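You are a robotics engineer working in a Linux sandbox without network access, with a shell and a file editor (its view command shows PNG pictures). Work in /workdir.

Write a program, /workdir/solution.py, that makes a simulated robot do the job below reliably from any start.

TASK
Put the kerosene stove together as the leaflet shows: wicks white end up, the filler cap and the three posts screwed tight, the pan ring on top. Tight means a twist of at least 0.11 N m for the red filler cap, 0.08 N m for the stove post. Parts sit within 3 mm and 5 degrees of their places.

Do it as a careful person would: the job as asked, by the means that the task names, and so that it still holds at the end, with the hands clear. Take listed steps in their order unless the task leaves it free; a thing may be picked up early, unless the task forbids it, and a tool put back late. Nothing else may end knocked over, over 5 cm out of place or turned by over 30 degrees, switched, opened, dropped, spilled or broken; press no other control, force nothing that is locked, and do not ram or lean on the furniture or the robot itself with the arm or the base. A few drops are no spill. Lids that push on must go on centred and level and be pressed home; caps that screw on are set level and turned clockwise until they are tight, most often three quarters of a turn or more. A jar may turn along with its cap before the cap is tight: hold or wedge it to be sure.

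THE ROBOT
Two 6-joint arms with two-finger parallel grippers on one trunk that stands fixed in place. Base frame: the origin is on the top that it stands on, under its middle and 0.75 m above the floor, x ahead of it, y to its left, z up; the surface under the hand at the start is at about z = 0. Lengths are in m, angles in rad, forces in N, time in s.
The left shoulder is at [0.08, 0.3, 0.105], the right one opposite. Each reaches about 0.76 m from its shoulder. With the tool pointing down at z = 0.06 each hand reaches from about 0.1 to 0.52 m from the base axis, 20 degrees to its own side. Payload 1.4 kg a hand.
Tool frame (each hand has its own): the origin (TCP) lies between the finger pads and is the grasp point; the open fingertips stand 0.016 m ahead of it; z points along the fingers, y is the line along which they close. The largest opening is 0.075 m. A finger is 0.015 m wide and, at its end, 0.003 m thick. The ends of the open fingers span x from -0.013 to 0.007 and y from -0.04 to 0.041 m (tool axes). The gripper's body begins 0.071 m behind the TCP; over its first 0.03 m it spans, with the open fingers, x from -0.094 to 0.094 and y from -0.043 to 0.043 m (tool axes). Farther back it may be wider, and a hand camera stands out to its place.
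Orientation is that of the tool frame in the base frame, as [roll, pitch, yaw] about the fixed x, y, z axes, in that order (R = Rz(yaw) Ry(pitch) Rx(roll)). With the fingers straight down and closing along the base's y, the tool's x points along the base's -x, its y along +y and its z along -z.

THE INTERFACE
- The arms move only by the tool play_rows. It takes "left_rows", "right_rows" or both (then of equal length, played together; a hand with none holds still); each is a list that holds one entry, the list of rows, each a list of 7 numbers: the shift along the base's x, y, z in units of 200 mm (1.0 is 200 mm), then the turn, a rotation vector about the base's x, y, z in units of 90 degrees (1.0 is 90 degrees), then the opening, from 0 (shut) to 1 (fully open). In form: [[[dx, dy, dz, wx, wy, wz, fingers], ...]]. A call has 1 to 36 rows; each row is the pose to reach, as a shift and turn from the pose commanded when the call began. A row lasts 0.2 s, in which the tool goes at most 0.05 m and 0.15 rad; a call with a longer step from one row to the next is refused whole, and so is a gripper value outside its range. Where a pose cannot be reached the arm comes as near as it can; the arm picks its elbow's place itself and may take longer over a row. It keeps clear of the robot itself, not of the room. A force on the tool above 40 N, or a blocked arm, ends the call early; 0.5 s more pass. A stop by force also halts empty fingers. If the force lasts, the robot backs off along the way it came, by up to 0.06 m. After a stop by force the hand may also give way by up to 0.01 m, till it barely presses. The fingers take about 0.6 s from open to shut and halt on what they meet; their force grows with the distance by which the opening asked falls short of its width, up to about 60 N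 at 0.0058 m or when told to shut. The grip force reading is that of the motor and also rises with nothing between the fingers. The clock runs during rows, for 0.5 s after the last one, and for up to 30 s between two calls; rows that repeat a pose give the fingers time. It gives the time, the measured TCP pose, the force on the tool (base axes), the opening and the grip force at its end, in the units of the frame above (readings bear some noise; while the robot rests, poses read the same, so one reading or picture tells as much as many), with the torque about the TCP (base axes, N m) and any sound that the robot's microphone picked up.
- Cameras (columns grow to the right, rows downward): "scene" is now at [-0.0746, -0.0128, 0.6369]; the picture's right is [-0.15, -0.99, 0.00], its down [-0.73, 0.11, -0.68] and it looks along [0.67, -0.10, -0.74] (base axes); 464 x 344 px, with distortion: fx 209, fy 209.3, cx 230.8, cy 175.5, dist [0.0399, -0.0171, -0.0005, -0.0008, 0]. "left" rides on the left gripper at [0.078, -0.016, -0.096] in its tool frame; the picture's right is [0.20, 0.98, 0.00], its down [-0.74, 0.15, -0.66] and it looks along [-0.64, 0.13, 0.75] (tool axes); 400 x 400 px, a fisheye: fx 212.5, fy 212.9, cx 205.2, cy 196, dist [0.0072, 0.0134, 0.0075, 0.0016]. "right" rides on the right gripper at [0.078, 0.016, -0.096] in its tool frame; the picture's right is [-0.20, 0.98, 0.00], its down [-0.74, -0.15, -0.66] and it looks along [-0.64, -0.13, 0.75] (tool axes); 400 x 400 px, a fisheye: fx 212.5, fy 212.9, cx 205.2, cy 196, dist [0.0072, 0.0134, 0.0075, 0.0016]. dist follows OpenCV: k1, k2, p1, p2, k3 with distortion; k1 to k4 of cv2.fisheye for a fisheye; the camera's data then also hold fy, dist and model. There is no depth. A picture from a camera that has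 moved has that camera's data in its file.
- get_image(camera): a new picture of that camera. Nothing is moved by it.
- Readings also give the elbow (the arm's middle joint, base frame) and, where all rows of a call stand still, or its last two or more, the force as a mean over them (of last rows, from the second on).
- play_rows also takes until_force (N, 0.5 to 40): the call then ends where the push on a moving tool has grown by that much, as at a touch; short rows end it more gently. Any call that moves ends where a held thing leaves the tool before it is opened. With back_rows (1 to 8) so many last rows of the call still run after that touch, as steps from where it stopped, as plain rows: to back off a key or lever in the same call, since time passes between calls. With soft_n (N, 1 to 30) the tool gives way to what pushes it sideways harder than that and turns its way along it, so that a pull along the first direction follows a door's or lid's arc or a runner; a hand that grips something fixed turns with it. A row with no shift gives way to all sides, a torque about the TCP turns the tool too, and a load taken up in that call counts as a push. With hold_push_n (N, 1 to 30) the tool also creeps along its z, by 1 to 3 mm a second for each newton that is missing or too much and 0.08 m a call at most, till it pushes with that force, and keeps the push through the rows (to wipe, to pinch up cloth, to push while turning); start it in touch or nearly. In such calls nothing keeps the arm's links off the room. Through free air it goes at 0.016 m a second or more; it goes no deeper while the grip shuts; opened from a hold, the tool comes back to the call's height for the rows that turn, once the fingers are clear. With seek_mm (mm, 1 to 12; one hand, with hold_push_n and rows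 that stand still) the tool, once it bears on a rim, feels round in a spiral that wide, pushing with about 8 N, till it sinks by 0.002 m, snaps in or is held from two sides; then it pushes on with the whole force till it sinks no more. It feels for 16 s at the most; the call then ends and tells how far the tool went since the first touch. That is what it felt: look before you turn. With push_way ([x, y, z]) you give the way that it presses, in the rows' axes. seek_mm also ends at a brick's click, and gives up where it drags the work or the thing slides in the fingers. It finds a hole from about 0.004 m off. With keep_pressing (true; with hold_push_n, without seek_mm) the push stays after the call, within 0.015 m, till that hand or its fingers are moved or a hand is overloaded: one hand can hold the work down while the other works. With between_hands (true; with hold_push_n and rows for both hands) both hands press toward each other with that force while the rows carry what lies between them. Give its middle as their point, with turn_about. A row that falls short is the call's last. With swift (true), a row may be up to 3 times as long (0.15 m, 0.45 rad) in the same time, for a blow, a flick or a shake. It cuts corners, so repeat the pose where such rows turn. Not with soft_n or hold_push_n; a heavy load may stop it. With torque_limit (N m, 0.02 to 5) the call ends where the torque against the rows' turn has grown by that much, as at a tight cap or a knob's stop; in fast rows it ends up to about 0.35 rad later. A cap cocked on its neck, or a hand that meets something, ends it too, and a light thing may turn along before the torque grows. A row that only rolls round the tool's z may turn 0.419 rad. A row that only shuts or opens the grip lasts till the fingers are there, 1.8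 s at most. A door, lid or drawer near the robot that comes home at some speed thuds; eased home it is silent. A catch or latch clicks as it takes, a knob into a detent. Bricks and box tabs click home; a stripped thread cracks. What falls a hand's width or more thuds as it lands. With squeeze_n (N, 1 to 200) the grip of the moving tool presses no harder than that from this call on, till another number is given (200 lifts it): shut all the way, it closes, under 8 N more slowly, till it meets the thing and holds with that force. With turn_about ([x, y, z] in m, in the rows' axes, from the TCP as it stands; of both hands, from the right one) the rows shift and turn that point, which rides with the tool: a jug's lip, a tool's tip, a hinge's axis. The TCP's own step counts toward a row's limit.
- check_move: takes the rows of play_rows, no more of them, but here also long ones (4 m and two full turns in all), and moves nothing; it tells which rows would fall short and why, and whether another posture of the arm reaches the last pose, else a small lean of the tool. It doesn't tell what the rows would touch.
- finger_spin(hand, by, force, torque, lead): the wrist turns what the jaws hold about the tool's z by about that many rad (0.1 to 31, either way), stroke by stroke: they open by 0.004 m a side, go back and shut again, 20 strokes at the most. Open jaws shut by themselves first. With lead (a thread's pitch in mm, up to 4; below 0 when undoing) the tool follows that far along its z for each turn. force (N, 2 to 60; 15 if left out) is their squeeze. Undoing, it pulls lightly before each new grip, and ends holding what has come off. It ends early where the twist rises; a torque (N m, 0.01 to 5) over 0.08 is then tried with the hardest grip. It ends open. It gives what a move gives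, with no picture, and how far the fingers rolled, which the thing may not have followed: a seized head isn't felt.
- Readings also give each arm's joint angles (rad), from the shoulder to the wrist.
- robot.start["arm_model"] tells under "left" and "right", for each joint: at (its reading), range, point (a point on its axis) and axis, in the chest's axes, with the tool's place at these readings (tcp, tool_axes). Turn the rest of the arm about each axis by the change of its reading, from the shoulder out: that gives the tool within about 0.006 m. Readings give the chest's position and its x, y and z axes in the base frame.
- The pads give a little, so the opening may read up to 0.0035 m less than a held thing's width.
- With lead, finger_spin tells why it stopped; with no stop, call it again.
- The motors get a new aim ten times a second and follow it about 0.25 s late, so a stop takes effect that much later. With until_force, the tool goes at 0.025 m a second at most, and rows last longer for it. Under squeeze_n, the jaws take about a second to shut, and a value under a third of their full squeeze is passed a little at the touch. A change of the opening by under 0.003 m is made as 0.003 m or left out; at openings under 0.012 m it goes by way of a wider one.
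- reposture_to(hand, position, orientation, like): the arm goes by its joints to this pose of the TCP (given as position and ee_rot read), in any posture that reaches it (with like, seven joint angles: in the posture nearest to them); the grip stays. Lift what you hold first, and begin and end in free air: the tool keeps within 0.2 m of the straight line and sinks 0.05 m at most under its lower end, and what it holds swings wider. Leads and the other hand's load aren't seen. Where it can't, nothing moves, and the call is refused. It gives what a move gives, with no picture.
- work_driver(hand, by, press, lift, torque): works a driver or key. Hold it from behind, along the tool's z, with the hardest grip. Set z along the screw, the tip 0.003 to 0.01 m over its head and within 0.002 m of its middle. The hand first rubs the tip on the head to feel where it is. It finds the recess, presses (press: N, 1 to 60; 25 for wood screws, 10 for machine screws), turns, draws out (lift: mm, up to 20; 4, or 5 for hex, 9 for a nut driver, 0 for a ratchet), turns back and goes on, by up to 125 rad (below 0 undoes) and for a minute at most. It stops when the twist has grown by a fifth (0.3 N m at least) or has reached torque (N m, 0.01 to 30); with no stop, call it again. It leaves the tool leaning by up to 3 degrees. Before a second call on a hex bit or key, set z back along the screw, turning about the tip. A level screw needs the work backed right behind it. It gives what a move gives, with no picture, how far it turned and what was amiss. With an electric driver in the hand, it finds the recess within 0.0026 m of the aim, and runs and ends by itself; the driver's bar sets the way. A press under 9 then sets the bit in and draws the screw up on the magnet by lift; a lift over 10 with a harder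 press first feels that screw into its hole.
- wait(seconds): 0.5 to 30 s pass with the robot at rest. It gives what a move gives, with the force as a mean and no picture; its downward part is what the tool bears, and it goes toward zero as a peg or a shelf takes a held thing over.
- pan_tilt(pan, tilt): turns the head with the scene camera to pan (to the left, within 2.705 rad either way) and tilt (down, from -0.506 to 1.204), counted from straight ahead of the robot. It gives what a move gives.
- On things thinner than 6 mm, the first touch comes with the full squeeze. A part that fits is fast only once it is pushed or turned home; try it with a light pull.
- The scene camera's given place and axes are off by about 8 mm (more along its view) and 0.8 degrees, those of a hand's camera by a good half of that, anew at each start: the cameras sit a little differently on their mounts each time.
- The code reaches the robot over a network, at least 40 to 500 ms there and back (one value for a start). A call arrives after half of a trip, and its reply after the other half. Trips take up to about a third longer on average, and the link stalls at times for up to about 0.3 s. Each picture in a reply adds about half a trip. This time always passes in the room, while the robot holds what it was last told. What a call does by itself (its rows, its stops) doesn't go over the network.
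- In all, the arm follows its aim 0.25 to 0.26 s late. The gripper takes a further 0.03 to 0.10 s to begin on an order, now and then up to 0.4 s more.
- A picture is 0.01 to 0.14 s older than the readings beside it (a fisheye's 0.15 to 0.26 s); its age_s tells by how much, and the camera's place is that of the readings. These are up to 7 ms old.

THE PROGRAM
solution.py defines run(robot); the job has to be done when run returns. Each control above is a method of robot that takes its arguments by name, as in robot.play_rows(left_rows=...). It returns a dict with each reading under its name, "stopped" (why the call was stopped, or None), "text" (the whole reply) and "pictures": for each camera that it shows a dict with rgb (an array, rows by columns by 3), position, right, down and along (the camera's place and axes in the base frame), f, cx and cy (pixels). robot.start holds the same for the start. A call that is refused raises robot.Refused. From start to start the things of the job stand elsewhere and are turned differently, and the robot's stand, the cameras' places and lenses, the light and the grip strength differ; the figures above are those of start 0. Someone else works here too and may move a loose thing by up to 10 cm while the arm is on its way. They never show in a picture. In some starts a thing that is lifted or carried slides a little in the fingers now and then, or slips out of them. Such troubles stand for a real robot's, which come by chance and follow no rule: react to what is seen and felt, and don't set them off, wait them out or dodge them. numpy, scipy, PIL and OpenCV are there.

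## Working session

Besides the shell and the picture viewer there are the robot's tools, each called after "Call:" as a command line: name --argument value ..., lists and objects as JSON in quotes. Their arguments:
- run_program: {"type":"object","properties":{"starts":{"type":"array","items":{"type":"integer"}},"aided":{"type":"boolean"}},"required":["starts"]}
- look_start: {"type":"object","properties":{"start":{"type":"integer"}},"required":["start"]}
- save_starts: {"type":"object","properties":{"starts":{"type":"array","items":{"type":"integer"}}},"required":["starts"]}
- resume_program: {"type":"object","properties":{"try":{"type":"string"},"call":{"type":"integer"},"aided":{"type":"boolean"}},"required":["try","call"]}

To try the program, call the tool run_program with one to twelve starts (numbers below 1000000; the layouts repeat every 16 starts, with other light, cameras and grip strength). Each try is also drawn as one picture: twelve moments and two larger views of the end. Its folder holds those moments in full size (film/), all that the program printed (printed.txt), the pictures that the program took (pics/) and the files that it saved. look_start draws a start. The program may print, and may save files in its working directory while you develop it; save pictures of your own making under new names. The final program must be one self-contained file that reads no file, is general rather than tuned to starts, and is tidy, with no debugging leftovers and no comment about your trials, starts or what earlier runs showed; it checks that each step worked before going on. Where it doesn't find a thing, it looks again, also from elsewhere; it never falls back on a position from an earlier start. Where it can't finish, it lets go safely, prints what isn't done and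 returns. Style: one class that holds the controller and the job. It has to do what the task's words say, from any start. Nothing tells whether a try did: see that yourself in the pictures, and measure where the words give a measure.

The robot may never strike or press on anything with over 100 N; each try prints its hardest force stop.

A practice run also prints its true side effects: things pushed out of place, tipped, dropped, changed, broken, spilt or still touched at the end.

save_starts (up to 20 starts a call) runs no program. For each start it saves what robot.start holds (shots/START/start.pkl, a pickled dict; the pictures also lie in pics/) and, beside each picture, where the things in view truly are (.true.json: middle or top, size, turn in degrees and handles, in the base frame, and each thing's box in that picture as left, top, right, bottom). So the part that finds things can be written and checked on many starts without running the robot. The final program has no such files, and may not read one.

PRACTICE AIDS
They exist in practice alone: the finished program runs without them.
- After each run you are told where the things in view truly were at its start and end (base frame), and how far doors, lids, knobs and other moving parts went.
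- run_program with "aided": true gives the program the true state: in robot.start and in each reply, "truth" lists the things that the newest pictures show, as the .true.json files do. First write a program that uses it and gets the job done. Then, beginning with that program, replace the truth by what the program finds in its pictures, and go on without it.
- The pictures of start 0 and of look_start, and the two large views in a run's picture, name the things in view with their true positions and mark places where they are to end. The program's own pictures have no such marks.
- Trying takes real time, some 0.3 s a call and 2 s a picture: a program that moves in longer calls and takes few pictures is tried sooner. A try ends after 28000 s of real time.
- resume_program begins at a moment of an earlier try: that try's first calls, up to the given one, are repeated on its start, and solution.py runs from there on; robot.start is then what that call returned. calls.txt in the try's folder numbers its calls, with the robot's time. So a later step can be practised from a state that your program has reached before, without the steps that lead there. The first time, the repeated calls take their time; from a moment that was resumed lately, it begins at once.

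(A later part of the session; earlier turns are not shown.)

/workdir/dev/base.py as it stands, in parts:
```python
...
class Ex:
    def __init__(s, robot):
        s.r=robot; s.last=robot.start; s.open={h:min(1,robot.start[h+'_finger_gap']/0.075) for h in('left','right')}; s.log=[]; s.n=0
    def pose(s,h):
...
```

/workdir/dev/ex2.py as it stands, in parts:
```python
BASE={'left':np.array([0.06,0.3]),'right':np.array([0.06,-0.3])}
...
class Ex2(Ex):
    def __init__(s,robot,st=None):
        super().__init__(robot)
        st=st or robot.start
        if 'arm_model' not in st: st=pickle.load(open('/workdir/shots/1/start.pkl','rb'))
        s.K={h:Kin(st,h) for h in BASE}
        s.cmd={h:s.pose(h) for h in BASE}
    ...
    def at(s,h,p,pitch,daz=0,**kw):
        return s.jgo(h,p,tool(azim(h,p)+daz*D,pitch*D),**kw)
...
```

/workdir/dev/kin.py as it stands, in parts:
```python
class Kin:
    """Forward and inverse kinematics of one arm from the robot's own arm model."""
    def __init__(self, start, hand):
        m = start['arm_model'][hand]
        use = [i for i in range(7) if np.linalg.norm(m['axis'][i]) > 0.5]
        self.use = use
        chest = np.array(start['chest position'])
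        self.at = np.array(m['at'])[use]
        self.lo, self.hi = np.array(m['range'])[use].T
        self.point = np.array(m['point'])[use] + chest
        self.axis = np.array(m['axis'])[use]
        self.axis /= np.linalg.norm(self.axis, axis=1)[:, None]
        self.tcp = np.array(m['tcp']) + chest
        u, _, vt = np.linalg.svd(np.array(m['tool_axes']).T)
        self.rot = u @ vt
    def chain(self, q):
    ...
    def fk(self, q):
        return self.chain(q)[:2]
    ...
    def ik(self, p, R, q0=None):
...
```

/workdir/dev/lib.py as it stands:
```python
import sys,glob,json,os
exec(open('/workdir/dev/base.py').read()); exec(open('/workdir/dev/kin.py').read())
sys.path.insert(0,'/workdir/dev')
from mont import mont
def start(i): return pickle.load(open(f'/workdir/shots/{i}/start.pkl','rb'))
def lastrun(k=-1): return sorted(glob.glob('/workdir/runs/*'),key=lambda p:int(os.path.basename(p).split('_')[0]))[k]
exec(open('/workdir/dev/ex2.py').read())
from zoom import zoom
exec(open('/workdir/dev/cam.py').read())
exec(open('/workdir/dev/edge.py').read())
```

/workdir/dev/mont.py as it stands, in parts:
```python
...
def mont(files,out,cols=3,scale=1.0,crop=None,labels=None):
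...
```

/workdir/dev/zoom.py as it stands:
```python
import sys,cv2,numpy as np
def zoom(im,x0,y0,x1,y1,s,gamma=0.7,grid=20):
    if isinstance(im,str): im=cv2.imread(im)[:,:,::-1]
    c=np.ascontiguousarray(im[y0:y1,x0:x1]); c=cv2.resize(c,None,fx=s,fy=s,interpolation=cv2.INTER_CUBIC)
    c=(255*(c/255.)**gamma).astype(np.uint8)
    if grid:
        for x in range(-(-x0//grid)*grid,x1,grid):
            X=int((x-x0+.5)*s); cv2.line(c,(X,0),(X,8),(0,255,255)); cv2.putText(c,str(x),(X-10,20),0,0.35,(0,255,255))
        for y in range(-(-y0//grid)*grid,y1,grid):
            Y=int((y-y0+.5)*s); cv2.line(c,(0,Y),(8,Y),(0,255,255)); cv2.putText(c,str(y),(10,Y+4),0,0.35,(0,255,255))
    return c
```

```bash
cd /workdir && head -8 runs/003_start1/calls.txt | cut -c1-200; cat > /tmp/t.py <<'EOF'
exec(open('/workdir/dev/lib.py').read())
from scipy.optimize import least_squares
out=pickle.load(open('tmp/g3.pkl','rb'))
for run,L in out.items():
    st=start(int(run.split('start')[1]))
    for h in BASE:
        K=Kin(st,h); M=[d for d in L if d['h']==h and d['n']>0.85*d['N']]
        p=np.array(st[h+'_position']); R=Rot.from_euler('xyz',st[h+'_ee_rot']).as_matrix(); c=st['pictures'][h]
        m=R.T@(c['position']-p); Rm=R.T@Rot.from_matrix(np.array([c['right'],c['down'],c['along']]).T).as_matrix()
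        for d in M:
            s=d['state']; d['q']=K.ik(np.array(s[h+'_position']),Rot.from_euler('xyz',s[h+'_ee_rot']).as_matrix(),np.array(s[h+'_joint angles'])[K.use])[0]
        def grav(q):
            p,R,pts,ax=K.chain(q); cs=[(pts[1]+pts[2])/2,(pts[2]+pts[3])/2,pts[4],pts[5]*.6+p*.4]; ms=[1.2,1.0,.5,.7]; first=[1,2,3,5]
            return np.array([sum(mm*np.cross(c-pts[j],[0,0,-9.8])@ax[j] for c,mm,f in zip(cs,ms,first) if f>=j) for j in range(6)])
        def g2(q):
            p,R,pts,ax=K.chain(q); c=pts[5]*.6+p*.4
            return -np.cross(ax,c-pts)[:,2]*np.array([0,20,20,10,7,0])
        for name,G in (('mass',grav),('simple',g2)):
            for d in M: d['g']=G(d['q'])
            def res(x,raw=False):
                r=[]
                for d in M:
                    p,R=K.fk(d['q']+x[:6]+np.r_[0,x[12:16],0]*d['g'])
                    pos=p+R@(m+x[6:9]); Rc=R@Rot.from_rotvec(x[9:12]).as_matrix()@Rm
                    e=np.r_[pos-d['pos'],Rot.from_matrix(Rc@d['R'].T).as_rotvec()]
                    r.append(e if raw else e/np.array([.0007]*3+[.0025]*3))
                return np.array(r) if raw else np.r_[np.ravel(r),(x/np.r_[[.08]*6,[.004]*3,[.008]*3,[.02]*4])]
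            S=least_squares(res,np.zeros(16),x_scale=.01); e=res(S.x,True)
            print(run[-1],h[0],len(M),name.ljust(6),'rms',(np.sqrt((e**2).mean(0))*1000).round(1), (S.x*1000).round(0).astype(int))
EOF
python3 /tmp/t.py; cat dev/g3.py | head -40
```

```text
1 1.1 s play_rows
2 2.4 s play_rows
3 4.4 s play_rows
4 4.8 s get_image
5 7.3 s play_rows
6 7.7 s get_image
7 9.7 s play_rows
8 10.1 s get_image
2 l 26 mass   rms [0.6 0.8 0.5 1.7 1.7 2.3] [ 2  0  6 11 26 14 -4  1  0  6  1  0  1 -1 13 21]
2 l 26 simple rms [0.6 0.8 0.5 1.7 1.6 2.3] [ 2 -8 10 11 26 14 -4  1  0  6  2  0  2 -1 11 21]
2 r 24 mass   rms [1.  1.5 0.5 2.2 2.2 2.7] [  28  -69   75 -102   -6  -29    6   -2    3   16    2    1    2   -5   28   14]
2 r 24 simple rms [1.  1.5 0.5 2.2 2.2 2.7] [ 28 -69  66 -95  -6 -29   6  -2   3  16   1   1   2  -2  24  14]
3 l 26 mass   rms [0.6 0.7 0.4 1.7 1.5 5.2] [ -3 -35  66 -50 -47 -41   8  -5   0  -7   5   3   1  -6  14 -17]
3 l 26 simple rms [0.6 0.7 0.4 1.7 1.5 5.2] [ -3 -34  61 -46 -47 -41   8  -6   0  -7   5   3   1  -5  15 -17]
3 r 27 mass   rms [1.  1.2 0.4 2.2 2.3 4.3] [ 31 -41  33 -77  10 -29   3   2  -4  14   3  -1   1   1  12  -6]
3 r 27 simple rms [1.  1.2 0.4 2.1 2.4 4.3] [ 31 -41  40 -75  10 -29   3   2  -4  14   3  -1   1   0  10  -7]
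5 l 25 mass   rms [ 4.3  4.   0.5  4.8  3.1 58.2] [ -13   29   61  -26  -15  -56    1    3  -15   -3   25   -1   -2   -6    7 -140]
5 l 25 simple rms [ 4.3  4.   0.5  4.8  3.1 58.2] [ -13   25   55  -25  -14  -56    1    3  -14   -3   25   -1   -1   -4    9 -139]
5 r 27 mass   rms [ 3.8  1.2  1.1  6.9  7.7 34.3] [  -5  -61  182  -48   -3   47   -3   -9  -16  -15   38    5    9  -20  -10 -296]
5 r 27 simple rms [ 3.7  1.2  1.1  6.9  7.8 34.2] [  -5  -82  199  -59   -3   47   -4   -9  -18  -14   38    5   11  -19    1 -294]
# tank-only camera pose estimation (prototype) for arm error analysis
exec(open('/workdir/dev/lib.py').read()); exec(open('/workdir/src/a_geom.py').read())
def tank_model(eye):
    a=np.arctan2(eye[1],eye[0]); Z=lambda z:np.array([0,0,z]); M=[]
    M.append(circ(Z(.056),.1183,70)); M.append(circ(Z(.1),.068,60))
    M.append(circ(Z(.1),.058,14,a-.8,a+.8)); M.append(circ(Z(.107),.056,14,a-.8,a+.8))
    M.append(circ(Z(.107),.0527,24,a+1.2,a+2*np.pi-1.2)); M.append(circ(Z(.1),.0504,24,a+1.2,a+2*np.pi-1.2))
    M.append(circ(Z(.1),.0245,12,a-1.2,a+1.2)); M.append(circ(Z(.109),.0215,12,a-1.2,a+1.2))
    for i in range(6): M.append(circ(polar(.0365,i*60*D,.1),.0056,8))
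    M.append(circ(polar(.097,np.pi,.072),.0115,14)); M.append(circ(polar(.097,np.pi,.072),.0087,14))
    for i in range(3): M.append(circ(polar(.09,i*120*D,.0636),.010,10))
    P=np.vstack([m[0] for m in M]); T=np.vstack([m[1] for m in M])
    t=(0.1-P[:,2])/(eye[2]-P[:,2]); X=P+(eye-P)*t[:,None]; vis=~((P[:,2]<.095)&(np.hypot(X[:,0],X[:,1])<.070))
    return P[vis],T[vis]
def normals(v,P,T):
    uv=project(v,P); t=unit(project(v,P+1e-4*T)-uv); return uv,np.stack([-t[...,1],t[...,0]],-1)
def fit_tank(pic,h,C,R0=None,search=True):
    v=make_view(pic); v.free[fingermask(h)]=0; c=Cam(pic); p0,Rr=v.pos.copy(),v.rot.copy()
    P,T=tank_model(v.pos-C); P=P+C
    uv,n=normals(v,P,T); n2=np.stack([n[:,0]**2-n[:,1]**2,2*n[:,0]*n[:,1]],1)
    G=cv2.GaussianBlur(v.grain,(0,0),1.2)*v.free[...,None]
    g=np.arange(-8,8.1,0.5)*D; cand=[]
    L=(P-v.pos)@v.rot
    for dz in (-.012,0,.012):
        Lz=(P-v.pos-[0,0,dz])@v.rot
        Rs=Rot.from_rotvec([[a,b,0] for a in g for b in g]).as_matrix()
        sc=(sample(G,to_pixels(v,Lz@Rs))*n2).sum((1,2)); i=sc.argmax(); cand.append((sc[i],dz,Rs[i]))
    best=None
    for _,dz,Rk in cand:
        c.pos=p0+[0,0,dz]; c.R=Rr@Rk
        for reach in (6,4,4,3,3,2,2,1.5,1.5):
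            v.pos,v.rot=c.pos,c.R
            P,T=tank_model(c.pos-C); P=P+C; e,n,ok=find_edges(c,P,T,reach); ok&=sample(v.free,e,cv2.INTER_NEAREST)>0
            uv=c.proj(P); gr=np.stack([((c.proj(P+1e-5*d)-uv)*n).sum(1)/1e-5 for d in np.eye(3)],1)
            J=-np.c_[gr,np.cross(P-c.pos,gr)][ok]; r=((uv-e)*n).sum(1)[ok]; x=np.zeros(6)
            for k in range(5):
                w=1/(1+((r+J@x)/(0.25*reach))**2); H=(J.T*w)@J+np.diag([1e3]*3+[30]*3); x=-np.linalg.solve(H,(J.T*w)@r)
            c.pos=c.pos+x[:3]; c.R=turn(x[3:])@c.R
        s=(np.abs(r)<0.6).sum()
        if best is None or s>best[0]: best=(s,len(r),c.pos.copy(),c.R.copy(),np.linalg.inv(H)*0.3**2)
```

```bash
cd /workdir && mkdir -p old && cp -r src old/src1 && sed -i "s#/workdir/src/#/workdir/old/src1/#" dev/v.py && cat > src/a_geom.py <<'EOF'
"""Assembles the kerosene stove in the leaflet's order, guided by outlines matched in the cameras' pictures."""
from types import SimpleNamespace as Data

import cv2
import numpy as np
from scipy.optimize import least_squares
from scipy.spatial.distance import cdist
from scipy.spatial.transform import Rotation

DEG = np.pi / 180
UP = np.array([0.0, 0.0, 1.0])
AXES = np.eye(6)


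# Poses are 4 x 4 matrices. A move is a shift followed by a rotation vector, both in the base's axes.

def unit(v):
    return v / (np.linalg.norm(v, axis=-1, keepdims=True) + 1e-12)


def polar(radius, angle, z=0.0):
    return np.stack(np.broadcast_arrays(radius * np.cos(angle), radius * np.sin(angle), z), -1)


def turn(rotvec):
    rotvec = np.array(rotvec, float)
    return Rotation.from_rotvec(rotvec.reshape(-1, 3)).as_matrix().reshape(rotvec.shape + (3,))


def make_pose(place=(0, 0, 0), rot=np.eye(3)):
    pose = np.zeros(np.broadcast_shapes(np.shape(place)[:-1], np.shape(rot)[:-2]) + (4, 4))
    pose[..., :3, :3], pose[..., :3, 3], pose[..., 3, 3] = rot, place, 1
    return pose


def yawed(angle, place=(0, 0, 0)):
    return make_pose(place, turn(np.multiply.outer(angle, UP)))


def pointing(place, heading, pitch):
    """The tool's pose with the fingers pointing down and leaning by the pitch toward the heading."""
    return yawed(heading, place) @ make_pose(rot=turn(np.multiply.outer(np.pi - np.asarray(pitch), [0, 1, 0])))


def spot(pose):
    return pose[..., :3, 3]


def yaw_of(pose):
    return np.arctan2(pose[..., 1, 0], pose[..., 0, 0])


def inverse(pose):
    return np.linalg.inv(pose)


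def placed(pose, points):
    return points @ np.swapaxes(pose[..., :3, :3], -1, -2) + (spot(pose) if pose.ndim == 2 else spot(pose)[..., None, :])


def within(pose, points):
    return (points - spot(pose)) @ pose[:3, :3]


def moved(pose, move):
    move = np.asarray(move, float)
    return make_pose(spot(pose) + move[..., :3], turn(move[..., 3:]) @ pose[..., :3, :3])


def raised(pose, height):
    return moved(pose, np.multiply.outer(height, AXES[2]))


def move_between(start, end):
    rot = end[..., :3, :3] @ np.swapaxes(start[..., :3, :3], -1, -2)
    rotvec = Rotation.from_matrix(rot.reshape(-1, 3, 3)).as_rotvec().reshape(rot.shape[:-1])
    return np.concatenate([spot(end) - spot(start), rotvec], -1)


def grid(*axes):
    """All sums of steps along the given axes; each is (a move, half range, step)."""
    moves = np.zeros((1, 6))
    for way, span, step in axes:
        n = int(round(span / step))
        moves = (moves[:, None] + np.outer(np.arange(-n, n + 1) * step, way)).reshape(-1, 6)
    return moves


# Pictures

def camera_pose(picture):
    axes = np.array([picture["right"], picture["down"], picture["along"]], float).T
    return make_pose(picture["position"], Rotation.from_matrix(axes).as_matrix())


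def make_view(picture):
    """A picture with its camera's pose, and the edge maps used to match outlines."""
    rgb = np.asarray(picture["rgb"], np.float32)
    view = Data(pose=camera_pose(picture), rgb=rgb, smooth=cv2.GaussianBlur(rgb, (0, 0), 0.6),
                focal=np.array([picture["f"], picture["fy"]]), centre=np.array([picture["cx"], picture["cy"]]),
                dist=np.array(picture["dist"]), fisheye=picture["model"] == "fisheye")
    soft = np.sqrt(cv2.GaussianBlur(rgb, (0, 0), 0.8) + 8) * 20
    gx, gy = cv2.Sobel(soft, cv2.CV_32F, 1, 0) / 8, cv2.Sobel(soft, cv2.CV_32F, 0, 1) / 8
    xx, yy, xy = (gx * gx).sum(2), (gy * gy).sum(2), (gx * gy).sum(2)
    view.grain = np.dstack([xx - yy, 2 * xy]) / (xx + yy + 40)[..., None]
    view.free = np.zeros(rgb.shape[:2], np.uint8)
    view.free[3:-3, 3:-3] = 1
    if view.fisheye:
        v, u = np.indices(view.free.shape)
        view.free[np.hypot(u - view.centre[0], v - view.centre[1]) > 1.07 * view.focal[0]] = 0
    return view


def to_pixels(view, local):
    k = view.dist
    if view.fisheye:
        r = np.hypot(local[..., 0], local[..., 1]) + 1e-12
        t = np.minimum(np.arctan2(r, local[..., 2]), 1.7)
        s = t * t
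        flat = local[..., :2] * (t * (1 + s * (k[0] + s * (k[1] + s * (k[2] + s * k[3])))) / r)[..., None]
    else:
        depth = np.maximum(local[..., 2], 0.45 * np.hypot(local[..., 0], local[..., 1]) + 1e-6)
        x, y = local[..., 0] / depth, local[..., 1] / depth
        s = x * x + y * y
        g = 1 + s * (k[0] + s * (k[1] + s * k[4]))
        flat = np.stack([x * g + 2 * k[2] * x * y + k[3] * (s + 2 * x * x),
                         y * g + k[2] * (s + 2 * y * y) + 2 * k[3] * x * y], -1)
    return flat * view.focal + view.centre


def project(view, points):
    return to_pixels(view, within(view.pose, points))


def sample(image, pixels, how=cv2.INTER_LINEAR):
    flat = np.asarray(pixels, np.float32).reshape(-1, 2)
    padded = np.vstack([flat, np.zeros((1024 - len(flat) % 1024, 2), np.float32)]).reshape(-1, 1024, 2)
    values = cv2.remap(image, padded, None, how).reshape((-1,) + image.shape[2:])
    return values[:len(flat)].reshape(np.shape(pixels)[:-1] + image.shape[2:])


def in_sight(view, points):
    return sample(view.free, project(view, points), cv2.INTER_NEAREST) > 0


def cover(view, corners):
    """Marks what a convex piece of the robot hides in a picture."""
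    local = within(view.pose, corners)
    local = local[unit(local)[:, 2] > 0.2]
    if len(local) > 2:
        cv2.fillConvexPoly(view.free, cv2.convexHull(np.round(to_pixels(view, local)).astype(np.int32)), 0)
EOF
cat > src/b_shapes.py <<'EOF'


# The parts. Each frame has its origin under the middle of the part and its z along the part's axis.

def drum(z0, z1, r0, r1=None, bore=(0, 0), at=(0, 0), edges="bts", solid=True):
    """An upright cone or tube; edges names those that show: bottom, top, sides, inner top (i), inner bottom (j)."""
    return Data(x=at[0], y=at[1], z0=z0, z1=z1, r0=r0, r1=r1 or r0, bore0=bore[0], bore1=bore[1], edges=edges, solid=solid)


def shape(drums, lines=()):
    solids = [[d.x, d.y, d.z0, d.z1, min(d.r0, d.r1), max(d.bore0, d.bore1) or -1] for d in drums if d.solid]
    return Data(drums=drums, lines=lines, solids=np.array(solids).T,
                height=max(d.z1 for d in drums), radius=max(d.r0 for d in drums))


def fin_lines(angle):
    corners = [(0.045, 0.022), (0.104, 0.022), (0.104, 0.003)]
    side = polar(0.002, angle + np.pi / 2)
    return [(polar(a[0], angle, a[1]) + s * side, polar(b[0], angle, b[1]) + s * side)
            for a, b in zip(corners, corners[1:]) for s in (-1, 1)]


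WICK_HOLES = polar(0.0365, np.arange(6) * 60 * DEG, 0.100)
STUDS = polar(0.090, np.arange(3) * 120 * DEG, 0.0636)
NECK = polar(0.097, np.pi, 0.072)
LEVER = -50 * DEG
FINS = np.array([60, 180, 300]) * DEG
HEXAGON = polar(0.00866, (30 + np.arange(7) * 60) * DEG)
SHAPES = {
    "tank": shape([drum(0, 0.056, 0.1183, edges="ts"), drum(0.056, 0.061, 0.085, edges=""),
                   drum(0.061, 0.097, 0.043, edges=""), drum(0.097, 0.100, 0.068, edges="t"),
                   drum(0.100, 0.107, 0.058, 0.056, bore=(0.0504, 0.0527), edges="btij"),
                   drum(0.100, 0.109, 0.0245, 0.0215, edges="bt"),
                   drum(0.060, 0.072, 0.0116, bore=(0.0086, 0.0086), at=NECK, edges="tis")]
                  + [drum(0.099, 0.100, 0.0056, at=p, edges="t", solid=False) for p in WICK_HOLES]
                  + [drum(0.060, 0.0636, 0.010, at=p, edges="t") for p in STUDS]
                  + [drum(0.0636, 0.0765, 0.003, at=p, edges="ts") for p in STUDS]
                  + [drum(0.074, 0.088, 0.007, at=polar(r, LEVER), edges="") for r in (0.08, 0.093, 0.106, 0.118)]),
    "cap": shape([drum(0, 0.016, 0.015)]),
    "wick": shape([drum(0, 0.052, 0.005, edges="bs"), drum(0.052, 0.060, 0.0042, edges="ts")]),
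    "narrow": shape([drum(0, 0.085, 0.028, bore=(0.0256, 0.0256), edges="btsi")]),
    "wide": shape([drum(0, 0.085, 0.0495, bore=(0.047, 0.047), edges="btsi")]),
    "shield": shape([drum(0, 0.094, 0.062, bore=(0.0595, 0.0595), edges="btsi")]),
    "spreader": shape([drum(0, 0.008, 0.024, edges=""), drum(0.008, 0.010, 0.031, edges="t"), drum(0.010, 0.025, 0.0065)]),
    "post": shape([drum(0, 0.140, 0.0075, edges=""), drum(0.140, 0.152, 0.0035, edges="s")],
                  [(corner, corner + 0.14 * UP) for corner in HEXAGON[:6]]
                  + [(a + z * UP, b + z * UP) for a, b in zip(HEXAGON, HEXAGON[1:]) for z in (0, 0.14)]),
    "ring": shape([drum(0, 0.003, 0.104, bore=(0.075, 0.075), edges="ti")]
                  + [drum(0, 0.003, 0.0045, at=p, edges="t", solid=False) for p in STUDS],
                  [line for angle in FINS for line in fin_lines(angle)]),
    "rack": shape([drum(0, 0.049, 0.022, edges="")]),
}


def make_body(kind, pose):
    return Data(kind=kind, shape=SHAPES[kind], pose=pose)


def distance_to(bodies, points):
    """How far each point is from the nearest of the bodies; only distances under some 6 cm are exact."""
    least = np.full(len(points), 1.0)
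    for body in bodies:
        local = within(body.pose, points)
        near = (np.hypot(local[:, 0], local[:, 1]) < body.shape.radius + 0.08) & (local[:, 2] < body.shape.height + 0.08)
        x, y, z0, z1, outer, bore = body.shape.solids[:, :, None]
        r, z = np.hypot(local[near, 0] - x, local[near, 1] - y), local[near, 2]
        a, b = np.maximum(r - outer, bore - r), np.maximum(z - z1, z0 - z)
        gap = np.hypot(np.maximum(a, 0), np.maximum(b, 0)) + np.minimum(np.maximum(a, b), 0)
        least[near] = np.minimum(least[near], gap.min(0))
    return least


def skin(kind):
    """Points on a part's surface, each with a radius of nothing."""
    points = [polar(d.r0, np.linspace(0, 2 * np.pi, int(4 + d.r0 * 300), endpoint=False), z) for d in SHAPES[kind].drums
              if d.solid for z in np.linspace(d.z0, d.z1, int(2 + (d.z1 - d.z0) / 0.04))]
    return np.pad(np.vstack(points), ((0, 0), (0, 1)))
EOF
cat > src/c_fit.py <<'EOF'


# Matching outlines to pictures

def outline(body, view, spacing):
    """Points and directions along the edges that a body could show to a camera."""
    eye = within(body.pose, spot(view.pose))
    points, ways = [np.zeros((0, 3))], [np.zeros((0, 3))]

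    def steps(length, middle, least):
        n = int(np.clip(length * view.focal[0] / np.linalg.norm(eye - middle) / spacing, least, 90))
        return (np.arange(n) + 0.5) / n

    def line(a, b):
        share = steps(np.linalg.norm(b - a), (a + b) / 2, 1)
        points.append(a + np.outer(share, b - a))
        ways.append(np.tile(unit(b - a), (len(share), 1)))

    for d in body.shape.drums:
        for key, z, r in (("b", d.z0, d.r0), ("t", d.z1, d.r1), ("j", d.z0, d.bore0), ("i", d.z1, d.bore1)):
            if key in d.edges:
                angle = 2 * np.pi * steps(2 * np.pi * r, [d.x, d.y, z], 8)
                points.append(polar(r, angle, z) + [d.x, d.y, 0])
                ways.append(polar(1, angle + np.pi / 2))
        reach = np.hypot(eye[0] - d.x, eye[1] - d.y)
        if "s" in d.edges and reach > 1.1 * d.r0:
            for side in (-1, 1):
                angle = np.arctan2(eye[1] - d.y, eye[0] - d.x) + side * np.arccos(d.r0 / reach)
                line(polar(d.r0, angle, d.z0) + [d.x, d.y, 0], polar(d.r1, angle, d.z1) + [d.x, d.y, 0])
    for a, b in body.shape.lines:
        line(a, b)
    return placed(body.pose, np.vstack(points)), np.vstack(ways) @ body.pose[:3, :3].T


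def hidden(points, eye, bodies, slack=0.0004):
    """Which points lie behind one of the bodies, seen from the eye."""
    out = np.zeros(len(points), bool)
    for body in bodies:
        x, y, z0, z1, outer, bore = body.shape.solids[:, :, None]
        start = within(body.pose, points)
        way = within(body.pose, eye) - start
        rise = np.where(np.abs(way[:, 2]) < 1e-6, 1e-6, way[:, 2])
        a, b = (z0 + slack - start[:, 2]) / rise, (z1 - slack - start[:, 2]) / rise
        first, last = np.maximum(np.minimum(a, b), 0), np.minimum(np.maximum(a, b), 1)
        px, py = start[:, 0] - x, start[:, 1] - y
        nearest = np.clip(-(px * way[:, 0] + py * way[:, 1]) / (way[:, 0] ** 2 + way[:, 1] ** 2 + 1e-12), first, last)
        radius = [np.hypot(px + t * way[:, 0], py + t * way[:, 1]) for t in (nearest, first, last)]
        out |= ((first < last) & (radius[0] < outer - slack) & (np.maximum(*radius[1:]) > bore + slack)).any(0)
    return out


def shown(body, view, world, spacing=4.0):
    """The part of a body's outline that no body hides."""
    points, ways = outline(body, view, spacing)
    keep = ~hidden(points, spot(view.pose), [body] + [other for other in world if other is not body])
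    return points[keep], ways[keep]


def across(view, points, ways):
    pixels = project(view, points)
    along = unit(project(view, points + 1e-4 * ways) - pixels)
    return pixels, np.stack([-along[..., 1], along[..., 0]], -1)


def agreement(view, points, ways, changes, blur):
    """How well an outline lies on the picture's edges after each of the given changes of pose."""
    field = cv2.GaussianBlur(view.grain, (0, 0), blur) * view.free[..., None]
    total = np.zeros(len(changes))
    for i in range(0, len(changes) if len(points) else 0, 1000):
        part = changes[i:i + 1000]
        pixels, n = across(view, placed(part, points), ways @ part[:, :3, :3].transpose(0, 2, 1))
        seen = sample(field, pixels)
        total[i:i + 1000] = (seen[..., 0] * (n[..., 0] ** 2 - n[..., 1] ** 2) + 2 * seen[..., 1] * n[..., 0] * n[..., 1]).sum(1)
    return total


def best_pose(body, poses, views, world, blur=1.0, spacing=4.0):
    """That of the trial poses in which the body agrees best with the views."""
    changes = poses @ inverse(body.pose)
    return poses[sum(agreement(view, *shown(body, view, world, spacing), changes, blur) for view in views).argmax()]


def best_camera(view, poses, bodies, world, blur=1.0, spacing=6.0):
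    """That of the camera's trial poses from which the bodies agree best with its picture."""
    points, ways = map(np.vstack, zip(*[shown(body, view, world, spacing) for body in bodies]))
    return poses[agreement(view, points, ways, view.pose @ inverse(poses), blur).argmax()]


def nearest_edges(view, pixels, normals, reach):
    """How far along its normal each outline point is from an edge in the picture, and that edge's strength."""
    steps = np.arange(-reach - 1, reach + 1.01, 0.25)
    side = np.c_[normals[:, 1], -normals[:, 0]]
    spots = pixels[:, None] + normals[:, None] * steps[:, None]
    profile = sum(sample(view.smooth, spots + k * side[:, None], cv2.INTER_CUBIC) for k in (-1.2, 0, 1.2)) / 3
    slope = np.linalg.norm(profile[:, 4:] - profile[:, :-4], axis=2)
    steps = steps[3:-3]
    peak = (slope[:, 1:-1] >= slope[:, :-2]) & (slope[:, 1:-1] > slope[:, 2:])
    best = (np.sqrt(slope[:, 1:-1]) * peak * np.exp(-(steps / reach) ** 2)).argmax(1)
    row = np.arange(len(pixels))
    a, b, c = slope[row, best], slope[row, best + 1], slope[row, best + 2]
    offset = steps[best] + 0.125 * np.clip((a - c) / np.minimum(a - 2 * b + c, -1e-6), -1, 1)
    return offset, b * peak[row, best]


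def spread(shift=0.0, lean=0.0, rise=None, yaw=None):
    """The covariance of a move."""
    return np.diag([shift, shift, shift if rise is None else rise, lean, lean, lean if yaw is None else yaw]) ** 2 + 1e-12 * AXES


def fit(views, bodies, spreads, world, reaches=(4, 3, 2.5, 2, 1.5, 1.5)):
    """Moves cameras and bodies together, each within its spread, until the outlines lie on the pictures' edges.

    Each is left with the covariance of its pose (doubt) and the counts of its visible and matched outline points.
    """
    things = views + bodies
    stiffness = np.zeros((6 * len(things),) * 2)
    for i, covariance in enumerate(spreads):
        stiffness[6 * i:6 * i + 6, 6 * i:6 * i + 6] = np.linalg.inv(covariance)
    total = np.zeros(len(stiffness))
    for reach in reaches:
        slopes, gaps, weights = [np.zeros((0, len(things), 6))], [[]], [[]]
        for v, view in enumerate(views):
            for b, body in enumerate(bodies):
                points, ways = shown(body, view, world)
                keep = in_sight(view, points)
                points = points[keep]
                pixels, normals = across(view, points, ways[keep])
                gap, strength = nearest_edges(view, pixels, normals, reach)
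                pull = np.stack([((project(view, points + 1e-5 * e) - pixels) * normals).sum(1) for e in np.eye(3)], 1) / 1e-5
                slope = np.zeros((len(points), len(things), 6))
                slope[:, v] = -np.c_[pull, np.cross(points - spot(view.pose), pull)]
                slope[:, len(views) + b] = np.c_[pull, np.cross(points - spot(body.pose), pull)]
                slopes.append(slope)
                gaps.append(gap)
                weights.append(np.clip((strength - 3) / 10, 0, 1))
        slopes, gaps, weights = np.vstack(slopes).reshape(-1, len(total)), np.concatenate(gaps), np.concatenate(weights)
        step = np.zeros_like(total)
        for k in range(6):
            trust = weights / (1 + ((gaps - slopes @ step) / (reach * (0.6 if k < 2 else 0.3))) ** 2) / 0.6 ** 2
            normal = (slopes.T * trust) @ slopes + stiffness
            step = np.linalg.solve(normal, (slopes.T * trust) @ gaps - stiffness @ total)
        total += step
        for thing, move in zip(things, step.reshape(-1, 6)):
            thing.pose = moved(thing.pose, move)
    good = (np.abs(gaps - slopes @ step) < 0.8) & (weights > 0.2)
    doubt = np.linalg.inv(normal)
    for i, thing in enumerate(things):
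        own = slice(6 * i, 6 * i + 6)
        mine = slopes[:, own].any(1)
        thing.doubt, thing.visible, thing.matched = doubt[own, own], mine.sum(), good[mine].sum()
EOF
cat > src/d_arm.py <<'EOF'


# The arms. Joint angles are always as read; bend() gives what has to be added to get the true ones.

FULL_GAP = 0.075
FRICTION = np.array([0.007, 0.022, 0.018, 0.015, 0.016, 0.017])
USUAL_ERRORS = np.r_[np.zeros(6), 0, 0.02, 0.3, 0.1, 0, 0, np.zeros(6)]
ERROR_SPREAD = np.r_[0.04, 0.06, 0.08, 0.08, 0.05, 0.05, 1e-4, 0.06, 0.2, 0.2, 0.1, 1e-4, [0.004] * 3, [0.009] * 3]
# A finger's cross-sections in the tool frame: z, x of the front and back edges, y of the inner and outer faces.
FINGER = np.array([[0.016, 0.004, -0.007, 0, 0.003], [0.008, 0.004, -0.014, 0, 0.004], [0, 0.004, -0.022, 0, 0.0055],
                   [-0.011, 0.004, -0.033, 0, 0.008], [-0.022, 0.004, -0.045, 0.001, 0.012],
                   [-0.035, 0.004, -0.06, 0.002, 0.018], [-0.048, 0.004, -0.07, 0.003, 0.025],
                   [-0.06, 0.004, -0.075, 0.004, 0.028]])
# The rest of the left hand as balls (x, y, z, radius); the right one is its mirror image.
PALM = np.array([[x, y, -0.076, 0.018] for x in (-0.01, -0.04, -0.068) for y in (-0.03, 0, 0.03)]
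                + [[-0.045, 0, z, 0.033] for z in (-0.105, -0.135, -0.17)]
                + [[x, -0.01, -0.122, 0.013] for x in (0, 0.025, 0.05)] + [[0.083, -0.016, -0.11, 0.021]])


def read_pose(reply, hand):
    return make_pose(reply[hand + "_position"], Rotation.from_euler("xyz", reply[hand + "_ee_rot"]).as_matrix())


def make_arm(start, hand):
    model = {key: np.array(value, float) for key, value in start["arm_model"][hand].items()}
    chest = make_pose(start["chest position"], np.array(start["chest axes"]).T)
    used = np.linalg.norm(model["axis"], axis=1) > 0.5
    arm = Data(hand=hand, side=1 if hand == "left" else -1, rest=model["at"][used], limits=model["range"][used].T,
               pivots=placed(chest, model["point"][used]), axes=unit(model["axis"][used]) @ chest[:3, :3].T,
               tool=chest @ make_pose(model["tcp"], Rotation.from_matrix(model["tool_axes"].T).as_matrix()),
               mount=inverse(read_pose(start, hand)) @ camera_pose(start["pictures"][hand]),
               errors=USUAL_ERRORS.copy(), droop=np.zeros(6), gap=start[hand + "_finger_gap"], held=None, grip=None)
    screws = np.zeros((6, 4, 4))
    screws[:, :3, :3] = np.cross(np.eye(3), arm.axes[:, None])
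    screws[:, :3, 3] = np.cross(arm.pivots, arm.axes)
    arm.screws = screws
    arm.q = arm.aim = joints_for(arm, read_pose(start, hand), arm.rest, as_read=True)[0]
    arm.opening = min(arm.gap, FULL_GAP)
    return arm


def chain(arm, q):
    """The tool's pose, the joints' pivots and the joints' axes for any stack of joint angles."""
    angle = (q - arm.rest)[..., None, None]
    steps = np.eye(4) + np.sin(angle) * arm.screws + (1 - np.cos(angle)) * (arm.screws @ arm.screws)
    for j in range(1, 6):
        steps[..., j, :, :] = steps[..., j - 1, :, :] @ steps[..., j, :, :]
    rots = steps[..., :3, :3]
    return steps[..., 5, :, :] @ arm.tool, (rots @ arm.pivots[..., None])[..., 0] + spot(steps), (rots @ arm.axes[..., None])[..., 0]


def bend(arm, q):
    pose, pivots, axes = chain(arm, q)
    weight = 0.4 * spot(pose) + 0.6 * pivots[..., 5, :]
    return arm.errors[:6] - arm.errors[6:12] * np.cross(axes, weight[..., None, :] - pivots)[..., 2]


def tool_pose(arm, q=None):
    q = arm.q if q is None else q
    return chain(arm, q + bend(arm, q))[0]


def eye_pose(arm, q=None):
    return tool_pose(arm, q) @ moved(arm.mount, arm.errors[12:])


def jacobian(point, pivots, axes):
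    return np.swapaxes(np.concatenate([np.cross(axes, point[..., None, :] - pivots), axes], -1), -1, -2)


def joints_for(arm, poses, seed=None, as_read=False):
    """The joint angles for a stack of tool poses, and how far they stay from the joints' limits (negative: out of reach)."""
    q = np.broadcast_to(arm.rest if seed is None else seed, poses.shape[:-2] + (6,)).copy()
    if seed is None:
        wrist = placed(poses, np.array([[-0.045, 0, -0.17]]))[..., 0, :] - arm.pivots[0]
        q[..., 0] = np.arctan2(wrist[..., 1], wrist[..., 0]) * arm.axes[0, 2]
    for _ in range(25):
        now, pivots, axes = chain(arm, q if as_read else q + bend(arm, q))
        miss, slope = move_between(now, poses), jacobian(spot(now), pivots, axes)
        if np.abs(miss).max() < 1e-5:
            break
        back = np.swapaxes(slope, -1, -2)
        step = (back @ np.linalg.solve(slope @ back + 1e-4 * AXES, miss[..., None]))[..., 0]
        q += step / np.maximum(1, np.abs(step).max(-1, keepdims=True) / 0.4)
    margin = np.minimum(q - arm.limits[0], arm.limits[1] - q).min(-1)
    return q, np.where(np.abs(miss).max(-1) < 5e-4, margin, -1.0)


def finger_points(gap, side):
    """Balls (x, y, z, radius) that stand for one finger, in the tool frame."""
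    return np.array([[x, side * (gap / 2 + (inner + outer) / 2), z, (outer - inner) / 2]
                     for z, front, back, inner, outer in FINGER for half in [min(outer - inner, front - back) / 2]
                     for x in np.linspace(front - half, back + half, int(2 + (front - back) / 0.018))])


def hand_balls(arm, gap):
    return np.vstack([finger_points(gap, -1), finger_points(gap, 1), PALM * [1, arm.side, 1, 1]])


def arm_balls(arm, q, local):
    """The middles and radii of the given balls that ride on the tool, and of balls along the forearm and wrist."""
    pose, pivots, _ = chain(arm, q + bend(arm, q))
    forearm = [pivots[..., 2, :] + share * (pivots[..., 3, :] - pivots[..., 2, :]) for share in (0, 0.33, 0.67, 1)]
    links = np.stack(forearm + [pivots[..., 4, :]], -2)
    return np.concatenate([placed(pose, local[:, :3]), links], -2), np.r_[local[:, 3], [0.05] * 5]


def hand_pieces(arm):
    """The corners of convex pieces that enclose the hand, in the base frame."""
    pose, margin = tool_pose(arm), 0.002
    for side in (-1, 1):
        corners = np.array([[[x, side * (arm.gap / 2 + y), z + margin] for x in (front + margin, back - margin)
                             for y in (inner - margin, outer + margin)] for z, front, back, inner, outer in FINGER])
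        for a, b in zip(corners, corners[1:]):
            yield placed(pose, np.vstack([a, b]))
    ball = unit(grid(*[(axis, 1, 1) for axis in AXES[:3]])[:, :3])
    for middle, radius in zip(*arm_balls(arm, arm.q, PALM[:-4] * [1, arm.side, 1, 1])):
        yield middle + 1.25 * radius * ball
EOF
cat > /tmp/t.py <<'EOF'
import pickle,glob,time
for f in sorted(glob.glob('/workdir/src/[a-d]_*.py')): exec(open(f).read())
np.set_printoptions(precision=4,suppress=True,linewidth=150)
st=pickle.load(open('/workdir/shots/1/start.pkl','rb'))
a=make_arm(st,'right'); print(a.q,move_between(chain(a,a.q)[0],read_pose(st,'right')),bend(a,a.q))
print(pointing([0,0,0],0,30*DEG))
P=pointing([.32,0,.2],np.linspace(-1,2,300),30*DEG); t=time.time(); q,m=joints_for(a,P); print(time.time()-t,m[::20]); t=time.time(); q,m=joints_for(a,P[150]); print(time.time()-t,q,m)
print(len(hand_balls(a,.03)))
ims=[]
for i in (1,2,3,4):
  st=pickle.load(open(f'/workdir/shots/{i}/start.pkl','rb'))
  for h in ('left','right'):
    a=make_arm(st,h); v=make_view(st['pictures'][h]); v.pose=eye_pose(a)
    for c in hand_pieces(a): cover(v,c)
    im=(255*(v.rgb/255)**.6).astype(np.uint8); im[cv2.morphologyEx(v.free,cv2.MORPH_GRADIENT,np.ones((2,2)))>0]=(0,255,255); ims.append(im)
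import sys; sys.path.insert(0,'/workdir/dev'); from mont import mont; mont(ims,'/workdir/tmp/a.png',4)
EOF
python3 /tmp/t.py
```

```text
[0.0107 0.452  1.2868 1.4216 1.5599 0.0154] [-0.  0. -0. -0. -0.  0.] [ 0.      0.0069  0.0693 -0.0021  0.      0.    ]
[[-0.866  0.     0.5    0.   ]
 [ 0.     1.     0.     0.   ]
 [-0.5    0.    -0.866  0.   ]
 [ 0.     0.     0.     1.   ]]
0.02955341339111328 [-1.     -0.5416 -0.2831 -0.0936  0.0697  0.2074  0.3174  0.3981  0.4493  0.4712  0.464   0.4276  0.3619  0.2666  0.1426]
0.0008852481842041016 [0.9004 0.2123 1.2226 1.1085 1.7645 0.3469] 0.4273690214339223
82
```

View /workdir/tmp/a.png

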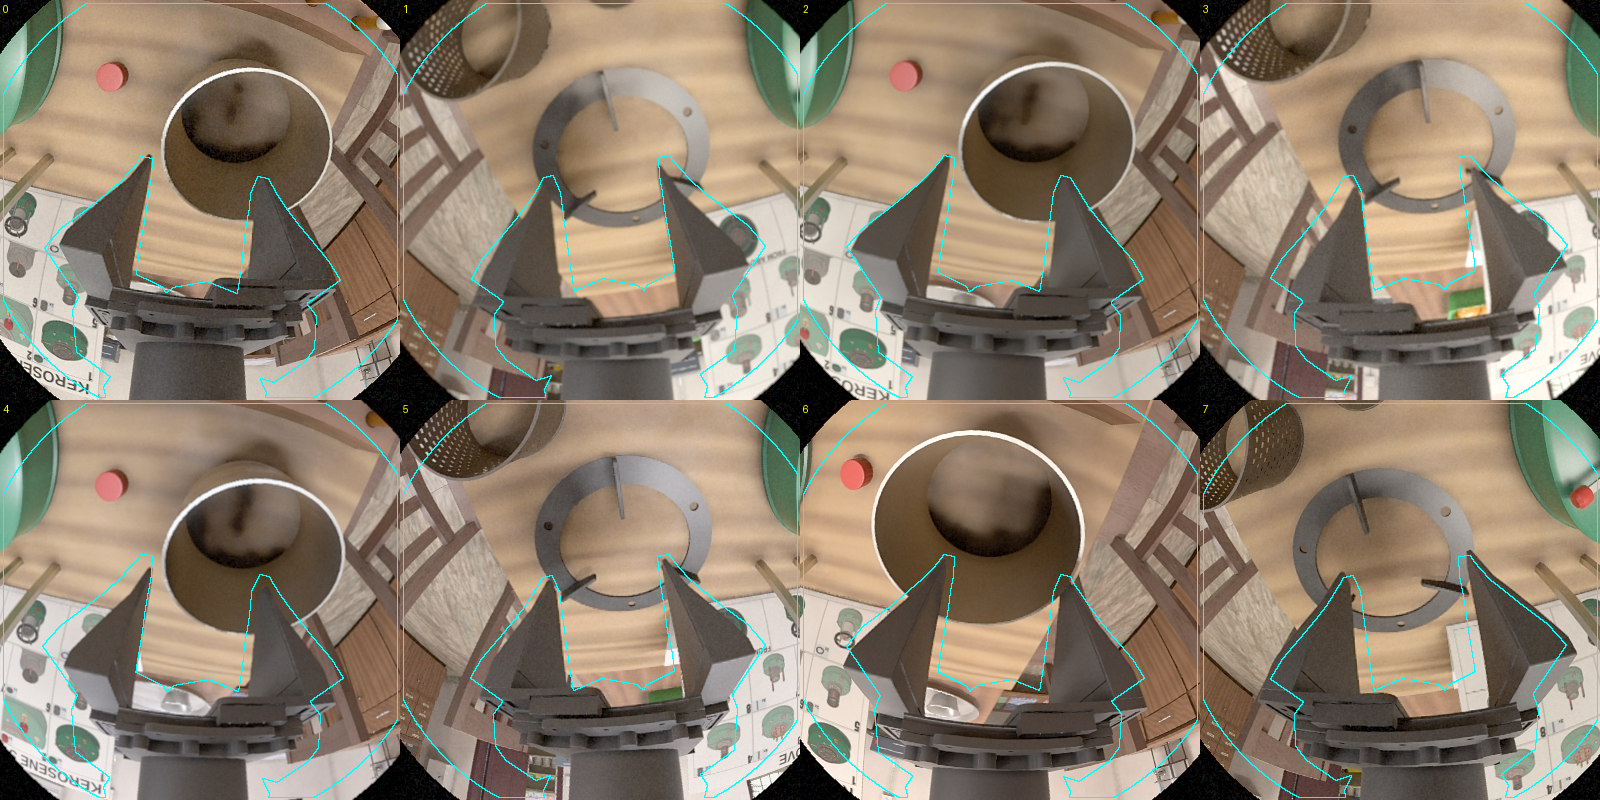

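```bash
cd /workdir && python3 - <<'EOF'
s=open('src/d_arm.py').read()
s=s.replace("np.r_[np.zeros(6), 0, 0.02, 0.3, 0.1, 0, 0, np.zeros(6)]","np.r_[np.zeros(6), 0, 0.03, 0, 0.15, 0.1, 0, np.zeros(6)]")
s=s.replace("1e-4, 0.06, 0.2, 0.2, 0.1, 1e-4,","1e-4, 0.05, 0.08, 0.1, 0.12, 1e-4,")
open('src/d_arm.py','w').write(s)
EOF
cat > src/e_find.py <<'EOF'


# Finding things

BOARD_LEVEL = 0.009


def board_grid(step):
    """Places on the work top within reach of the arms."""
    return grid((AXES[0], 0.27, step), (AXES[1], 0.52, step))[:, :3] + [0.37, 0, 0]


def find_tank(view):
    """The tank as the scene camera shows it: a green ring round a burner that isn't green."""
    red, green, blue = cv2.GaussianBlur(view.rgb, (0, 0), 1).transpose(2, 0, 1)
    paint = np.clip((green - 1.05 * red) / (green + 10) * 5, 0, 1) * (green > 0.85 * blue)
    places = board_grid(0.006) + BOARD_LEVEL * UP
    ring = np.linspace(0, 2 * np.pi, 24, endpoint=False)
    top, burner, beside = [sample(paint, project(view, places[:, None] + polar(r, ring, z))).mean(1)
                           for r, z in ((0.102, 0.058), (0.045, 0.1), (0.15, 0.03))]
    score = top - burner - beside
    if score.max() < 0.2:
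        return None
    tank = make_body("tank", make_pose(places[score.argmax()]))
    tank.pose = best_pose(tank, moved(tank.pose, grid((AXES[0], 0.016, 0.002), (AXES[1], 0.016, 0.002))), [view], [], 0.7, 2)
    tank.pose = best_yaw(tank, [view], np.pi, 2)
    fit([view], [tank], [spread(), spread(0.005, rise=0.005, yaw=0.05)], [], (2, 1.5, 1.5))
    return tank


def best_yaw(body, views, span, spacing):
    trials = [make_body(body.kind, body.pose @ yawed(angle)) for angle in np.arange(-span, span, 2 * DEG)]
    scores = [sum(agreement(view, *shown(trial, view, [], spacing), np.eye(4)[None], 0.7)[0] for view in views) for trial in trials]
    return trials[np.argmax(scores)].pose


def register(view, tank, world, span):
    """Corrects a camera's pose, which may be off by the given angle, by the tank's outline; tells whether it could."""
    right, down = np.pad(view.pose[:3, :2].T, ((0, 0), (3, 0)))
    moves = grid((right, span, 0.5 * DEG), (down, span, 0.5 * DEG), (AXES[2], 0.1 * span, 0.01))
    view.pose = best_camera(view, moved(view.pose, moves), [tank], world, 1.2)
    fit([view], [tank], [spread(0.2 * span, 0.5 * span), spread()], world, (5, 4, 3, 3, 2))
    round_tank = tank.pose @ yawed(np.arange(-2 * span, 2 * span, 0.5 * DEG)) @ inverse(tank.pose)
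    view.pose = best_camera(view, round_tank @ view.pose, [tank], world, 0.8, 3)
    fit([view], [tank], [spread(0.2 * span, 0.5 * span), spread()], world, (3, 2, 2, 1.5, 1.5))
    return view.matched > max(80, 0.5 * view.visible)


def calibrate(arms, tank, sightings):
    """Finds the arms' errors and the tank's pose from pictures in which the camera's pose beside the tank is known."""
    first = tank.pose

    def misfit(x):
        tank.pose = moved(first, [*x[:3], 0, 0, x[3]] * np.r_[0.02, 0.02, 0.004, 0, 0, 0.1])
        misses = [x]
        for arm, errors in zip(arms, x[4:].reshape(len(arms), -1)):
            arm.errors = USUAL_ERRORS + errors * ERROR_SPREAD
            own = [s for s in sightings if s.arm is arm]
            if own:
                miss = move_between(eye_pose(arm, np.array([s.q for s in own])), tank.pose @ np.array([s.pose for s in own]))
                misses += [np.linalg.solve(np.linalg.cholesky(s.doubt + spread(0.0006, 0.002)), m) for s, m in zip(own, miss)]
        return np.concatenate(misses)

    misfit(least_squares(misfit, np.zeros(4 + 18 * len(arms)), loss="soft_l1", f_scale=2, ftol=1e-4).x)
EOF
cat > dev/w.py <<'EOF'
import pickle,glob,time,sys,json,os
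for _f in sorted(glob.glob('/workdir/src/[a-z]_*.py')): exec(compile(open(_f).read(),_f,'exec'))
sys.path.insert(0,'/workdir/dev'); from mont import mont; from zoom import zoom
np.set_printoptions(precision=4,suppress=True,linewidth=170,legacy='1.25')
def start(i): return pickle.load(open(f'/workdir/shots/{i}/start.pkl','rb'))
def truth(i): return json.load(open(glob.glob(f'/workdir/shots/{i}/pics/*scene.true.json')[0]))['things']
def draw(v,bodies,world=None,box=None,s=3,gamma=.65,spacing=3,mask=True,size=None):
    H,W=v.rgb.shape[:2]; x0,y0,x1,y1=[int(a) for a in (box or (0,0,W,H))]; x0=max(x0,0);y0=max(y0,0)
    if size: s=size/(x1-x0)
    z=zoom(v.rgb.astype(np.uint8),x0,y0,x1,y1,s,gamma,0); C=[(255,0,255),(0,255,255),(255,255,0),(255,0,0),(0,80,255)]
    for i,b in enumerate(bodies):
        P=shown(b,v,world or bodies,spacing)[0]
        if not len(P): continue
        for u,w in project(v,P[in_sight(v,P)] if mask else P): cv2.circle(z,(int((u-x0+.5)*s*16-8),int((w-y0+.5)*s*16-8)),13,C[i%5],-1,cv2.LINE_AA,4)
    return z
def around(v,p,r=50):
    u,w=project(v,np.array(p)); u=int(np.clip(u,r,v.rgb.shape[1]-r)); w=int(np.clip(w,r,v.rgb.shape[0]-r)); return (u-r,w-r,u+r,w+r)
EOF
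cat > /tmp/t.py <<'EOF'
exec(open('/workdir/dev/w.py').read())
ims=[]
for i in range(16):
    v=make_view(start(i)['pictures']['scene']); t=time.time(); k=find_tank(v); T=[x for x in truth(i) if x['name']=='stove tank'][0]
    print(i,((spot(k.pose)-[*T['centre'][:2],.009])*1000).round(1),round(yaw_of(k.pose)/DEG,1),T['yaw'],k.matched,k.visible,round(time.time()-t,1))
    ims.append(draw(v,[k],box=around(v,spot(k.pose)+.05*UP,50),size=300))
mont(ims,'tmp/a.png',6)
EOF
python3 /tmp/t.py
```

```text
0 [ 7.4 -9.3 -3.9] -0.8 -90.0 274 308 0.5
1 [18.1 -1.1  3.1] 0.2 -90.0 253 284 0.5
2 [-2.   2.4 13.1] 0.7 -90.0 268 308 0.5
3 [ 3.3 -0.4 10.7] -0.1 -90.0 277 337 0.5
4 [-7.3  5.2  2.9] 0.4 -90.0 284 326 0.5
5 [-3.8  5.  -2.3] 0.2 -90.0 265 287 0.5
6 [8.9 2.2 4.3] -0.3 -90.0 274 300 0.5
7 [-2.4  7.7  7.3] 0.3 -90.0 277 316 0.5
8 [-0.   2.5 -5.8] 0.0 -90.0 272 313 0.5
9 [-9. -5. -0.] 0.4 -90.0 283 306 0.5
10 [ 3.  12.8 -5. ] 0.2 -90.0 260 280 0.5
11 [4.6 6.9 6.9] -0.1 -90.0 279 335 0.5
12 [13.3 -0.7 -0.3] 0.5 -90.0 259 278 0.5
13 [8.8 1.5 9.6] 0.4 -90.0 281 337 0.5
14 [-0.3  0.1 11.4] 0.0 -90.0 276 331 0.5
15 [-4.4  8.5  0.6] -0.0 -90.0 282 320 0.5
```

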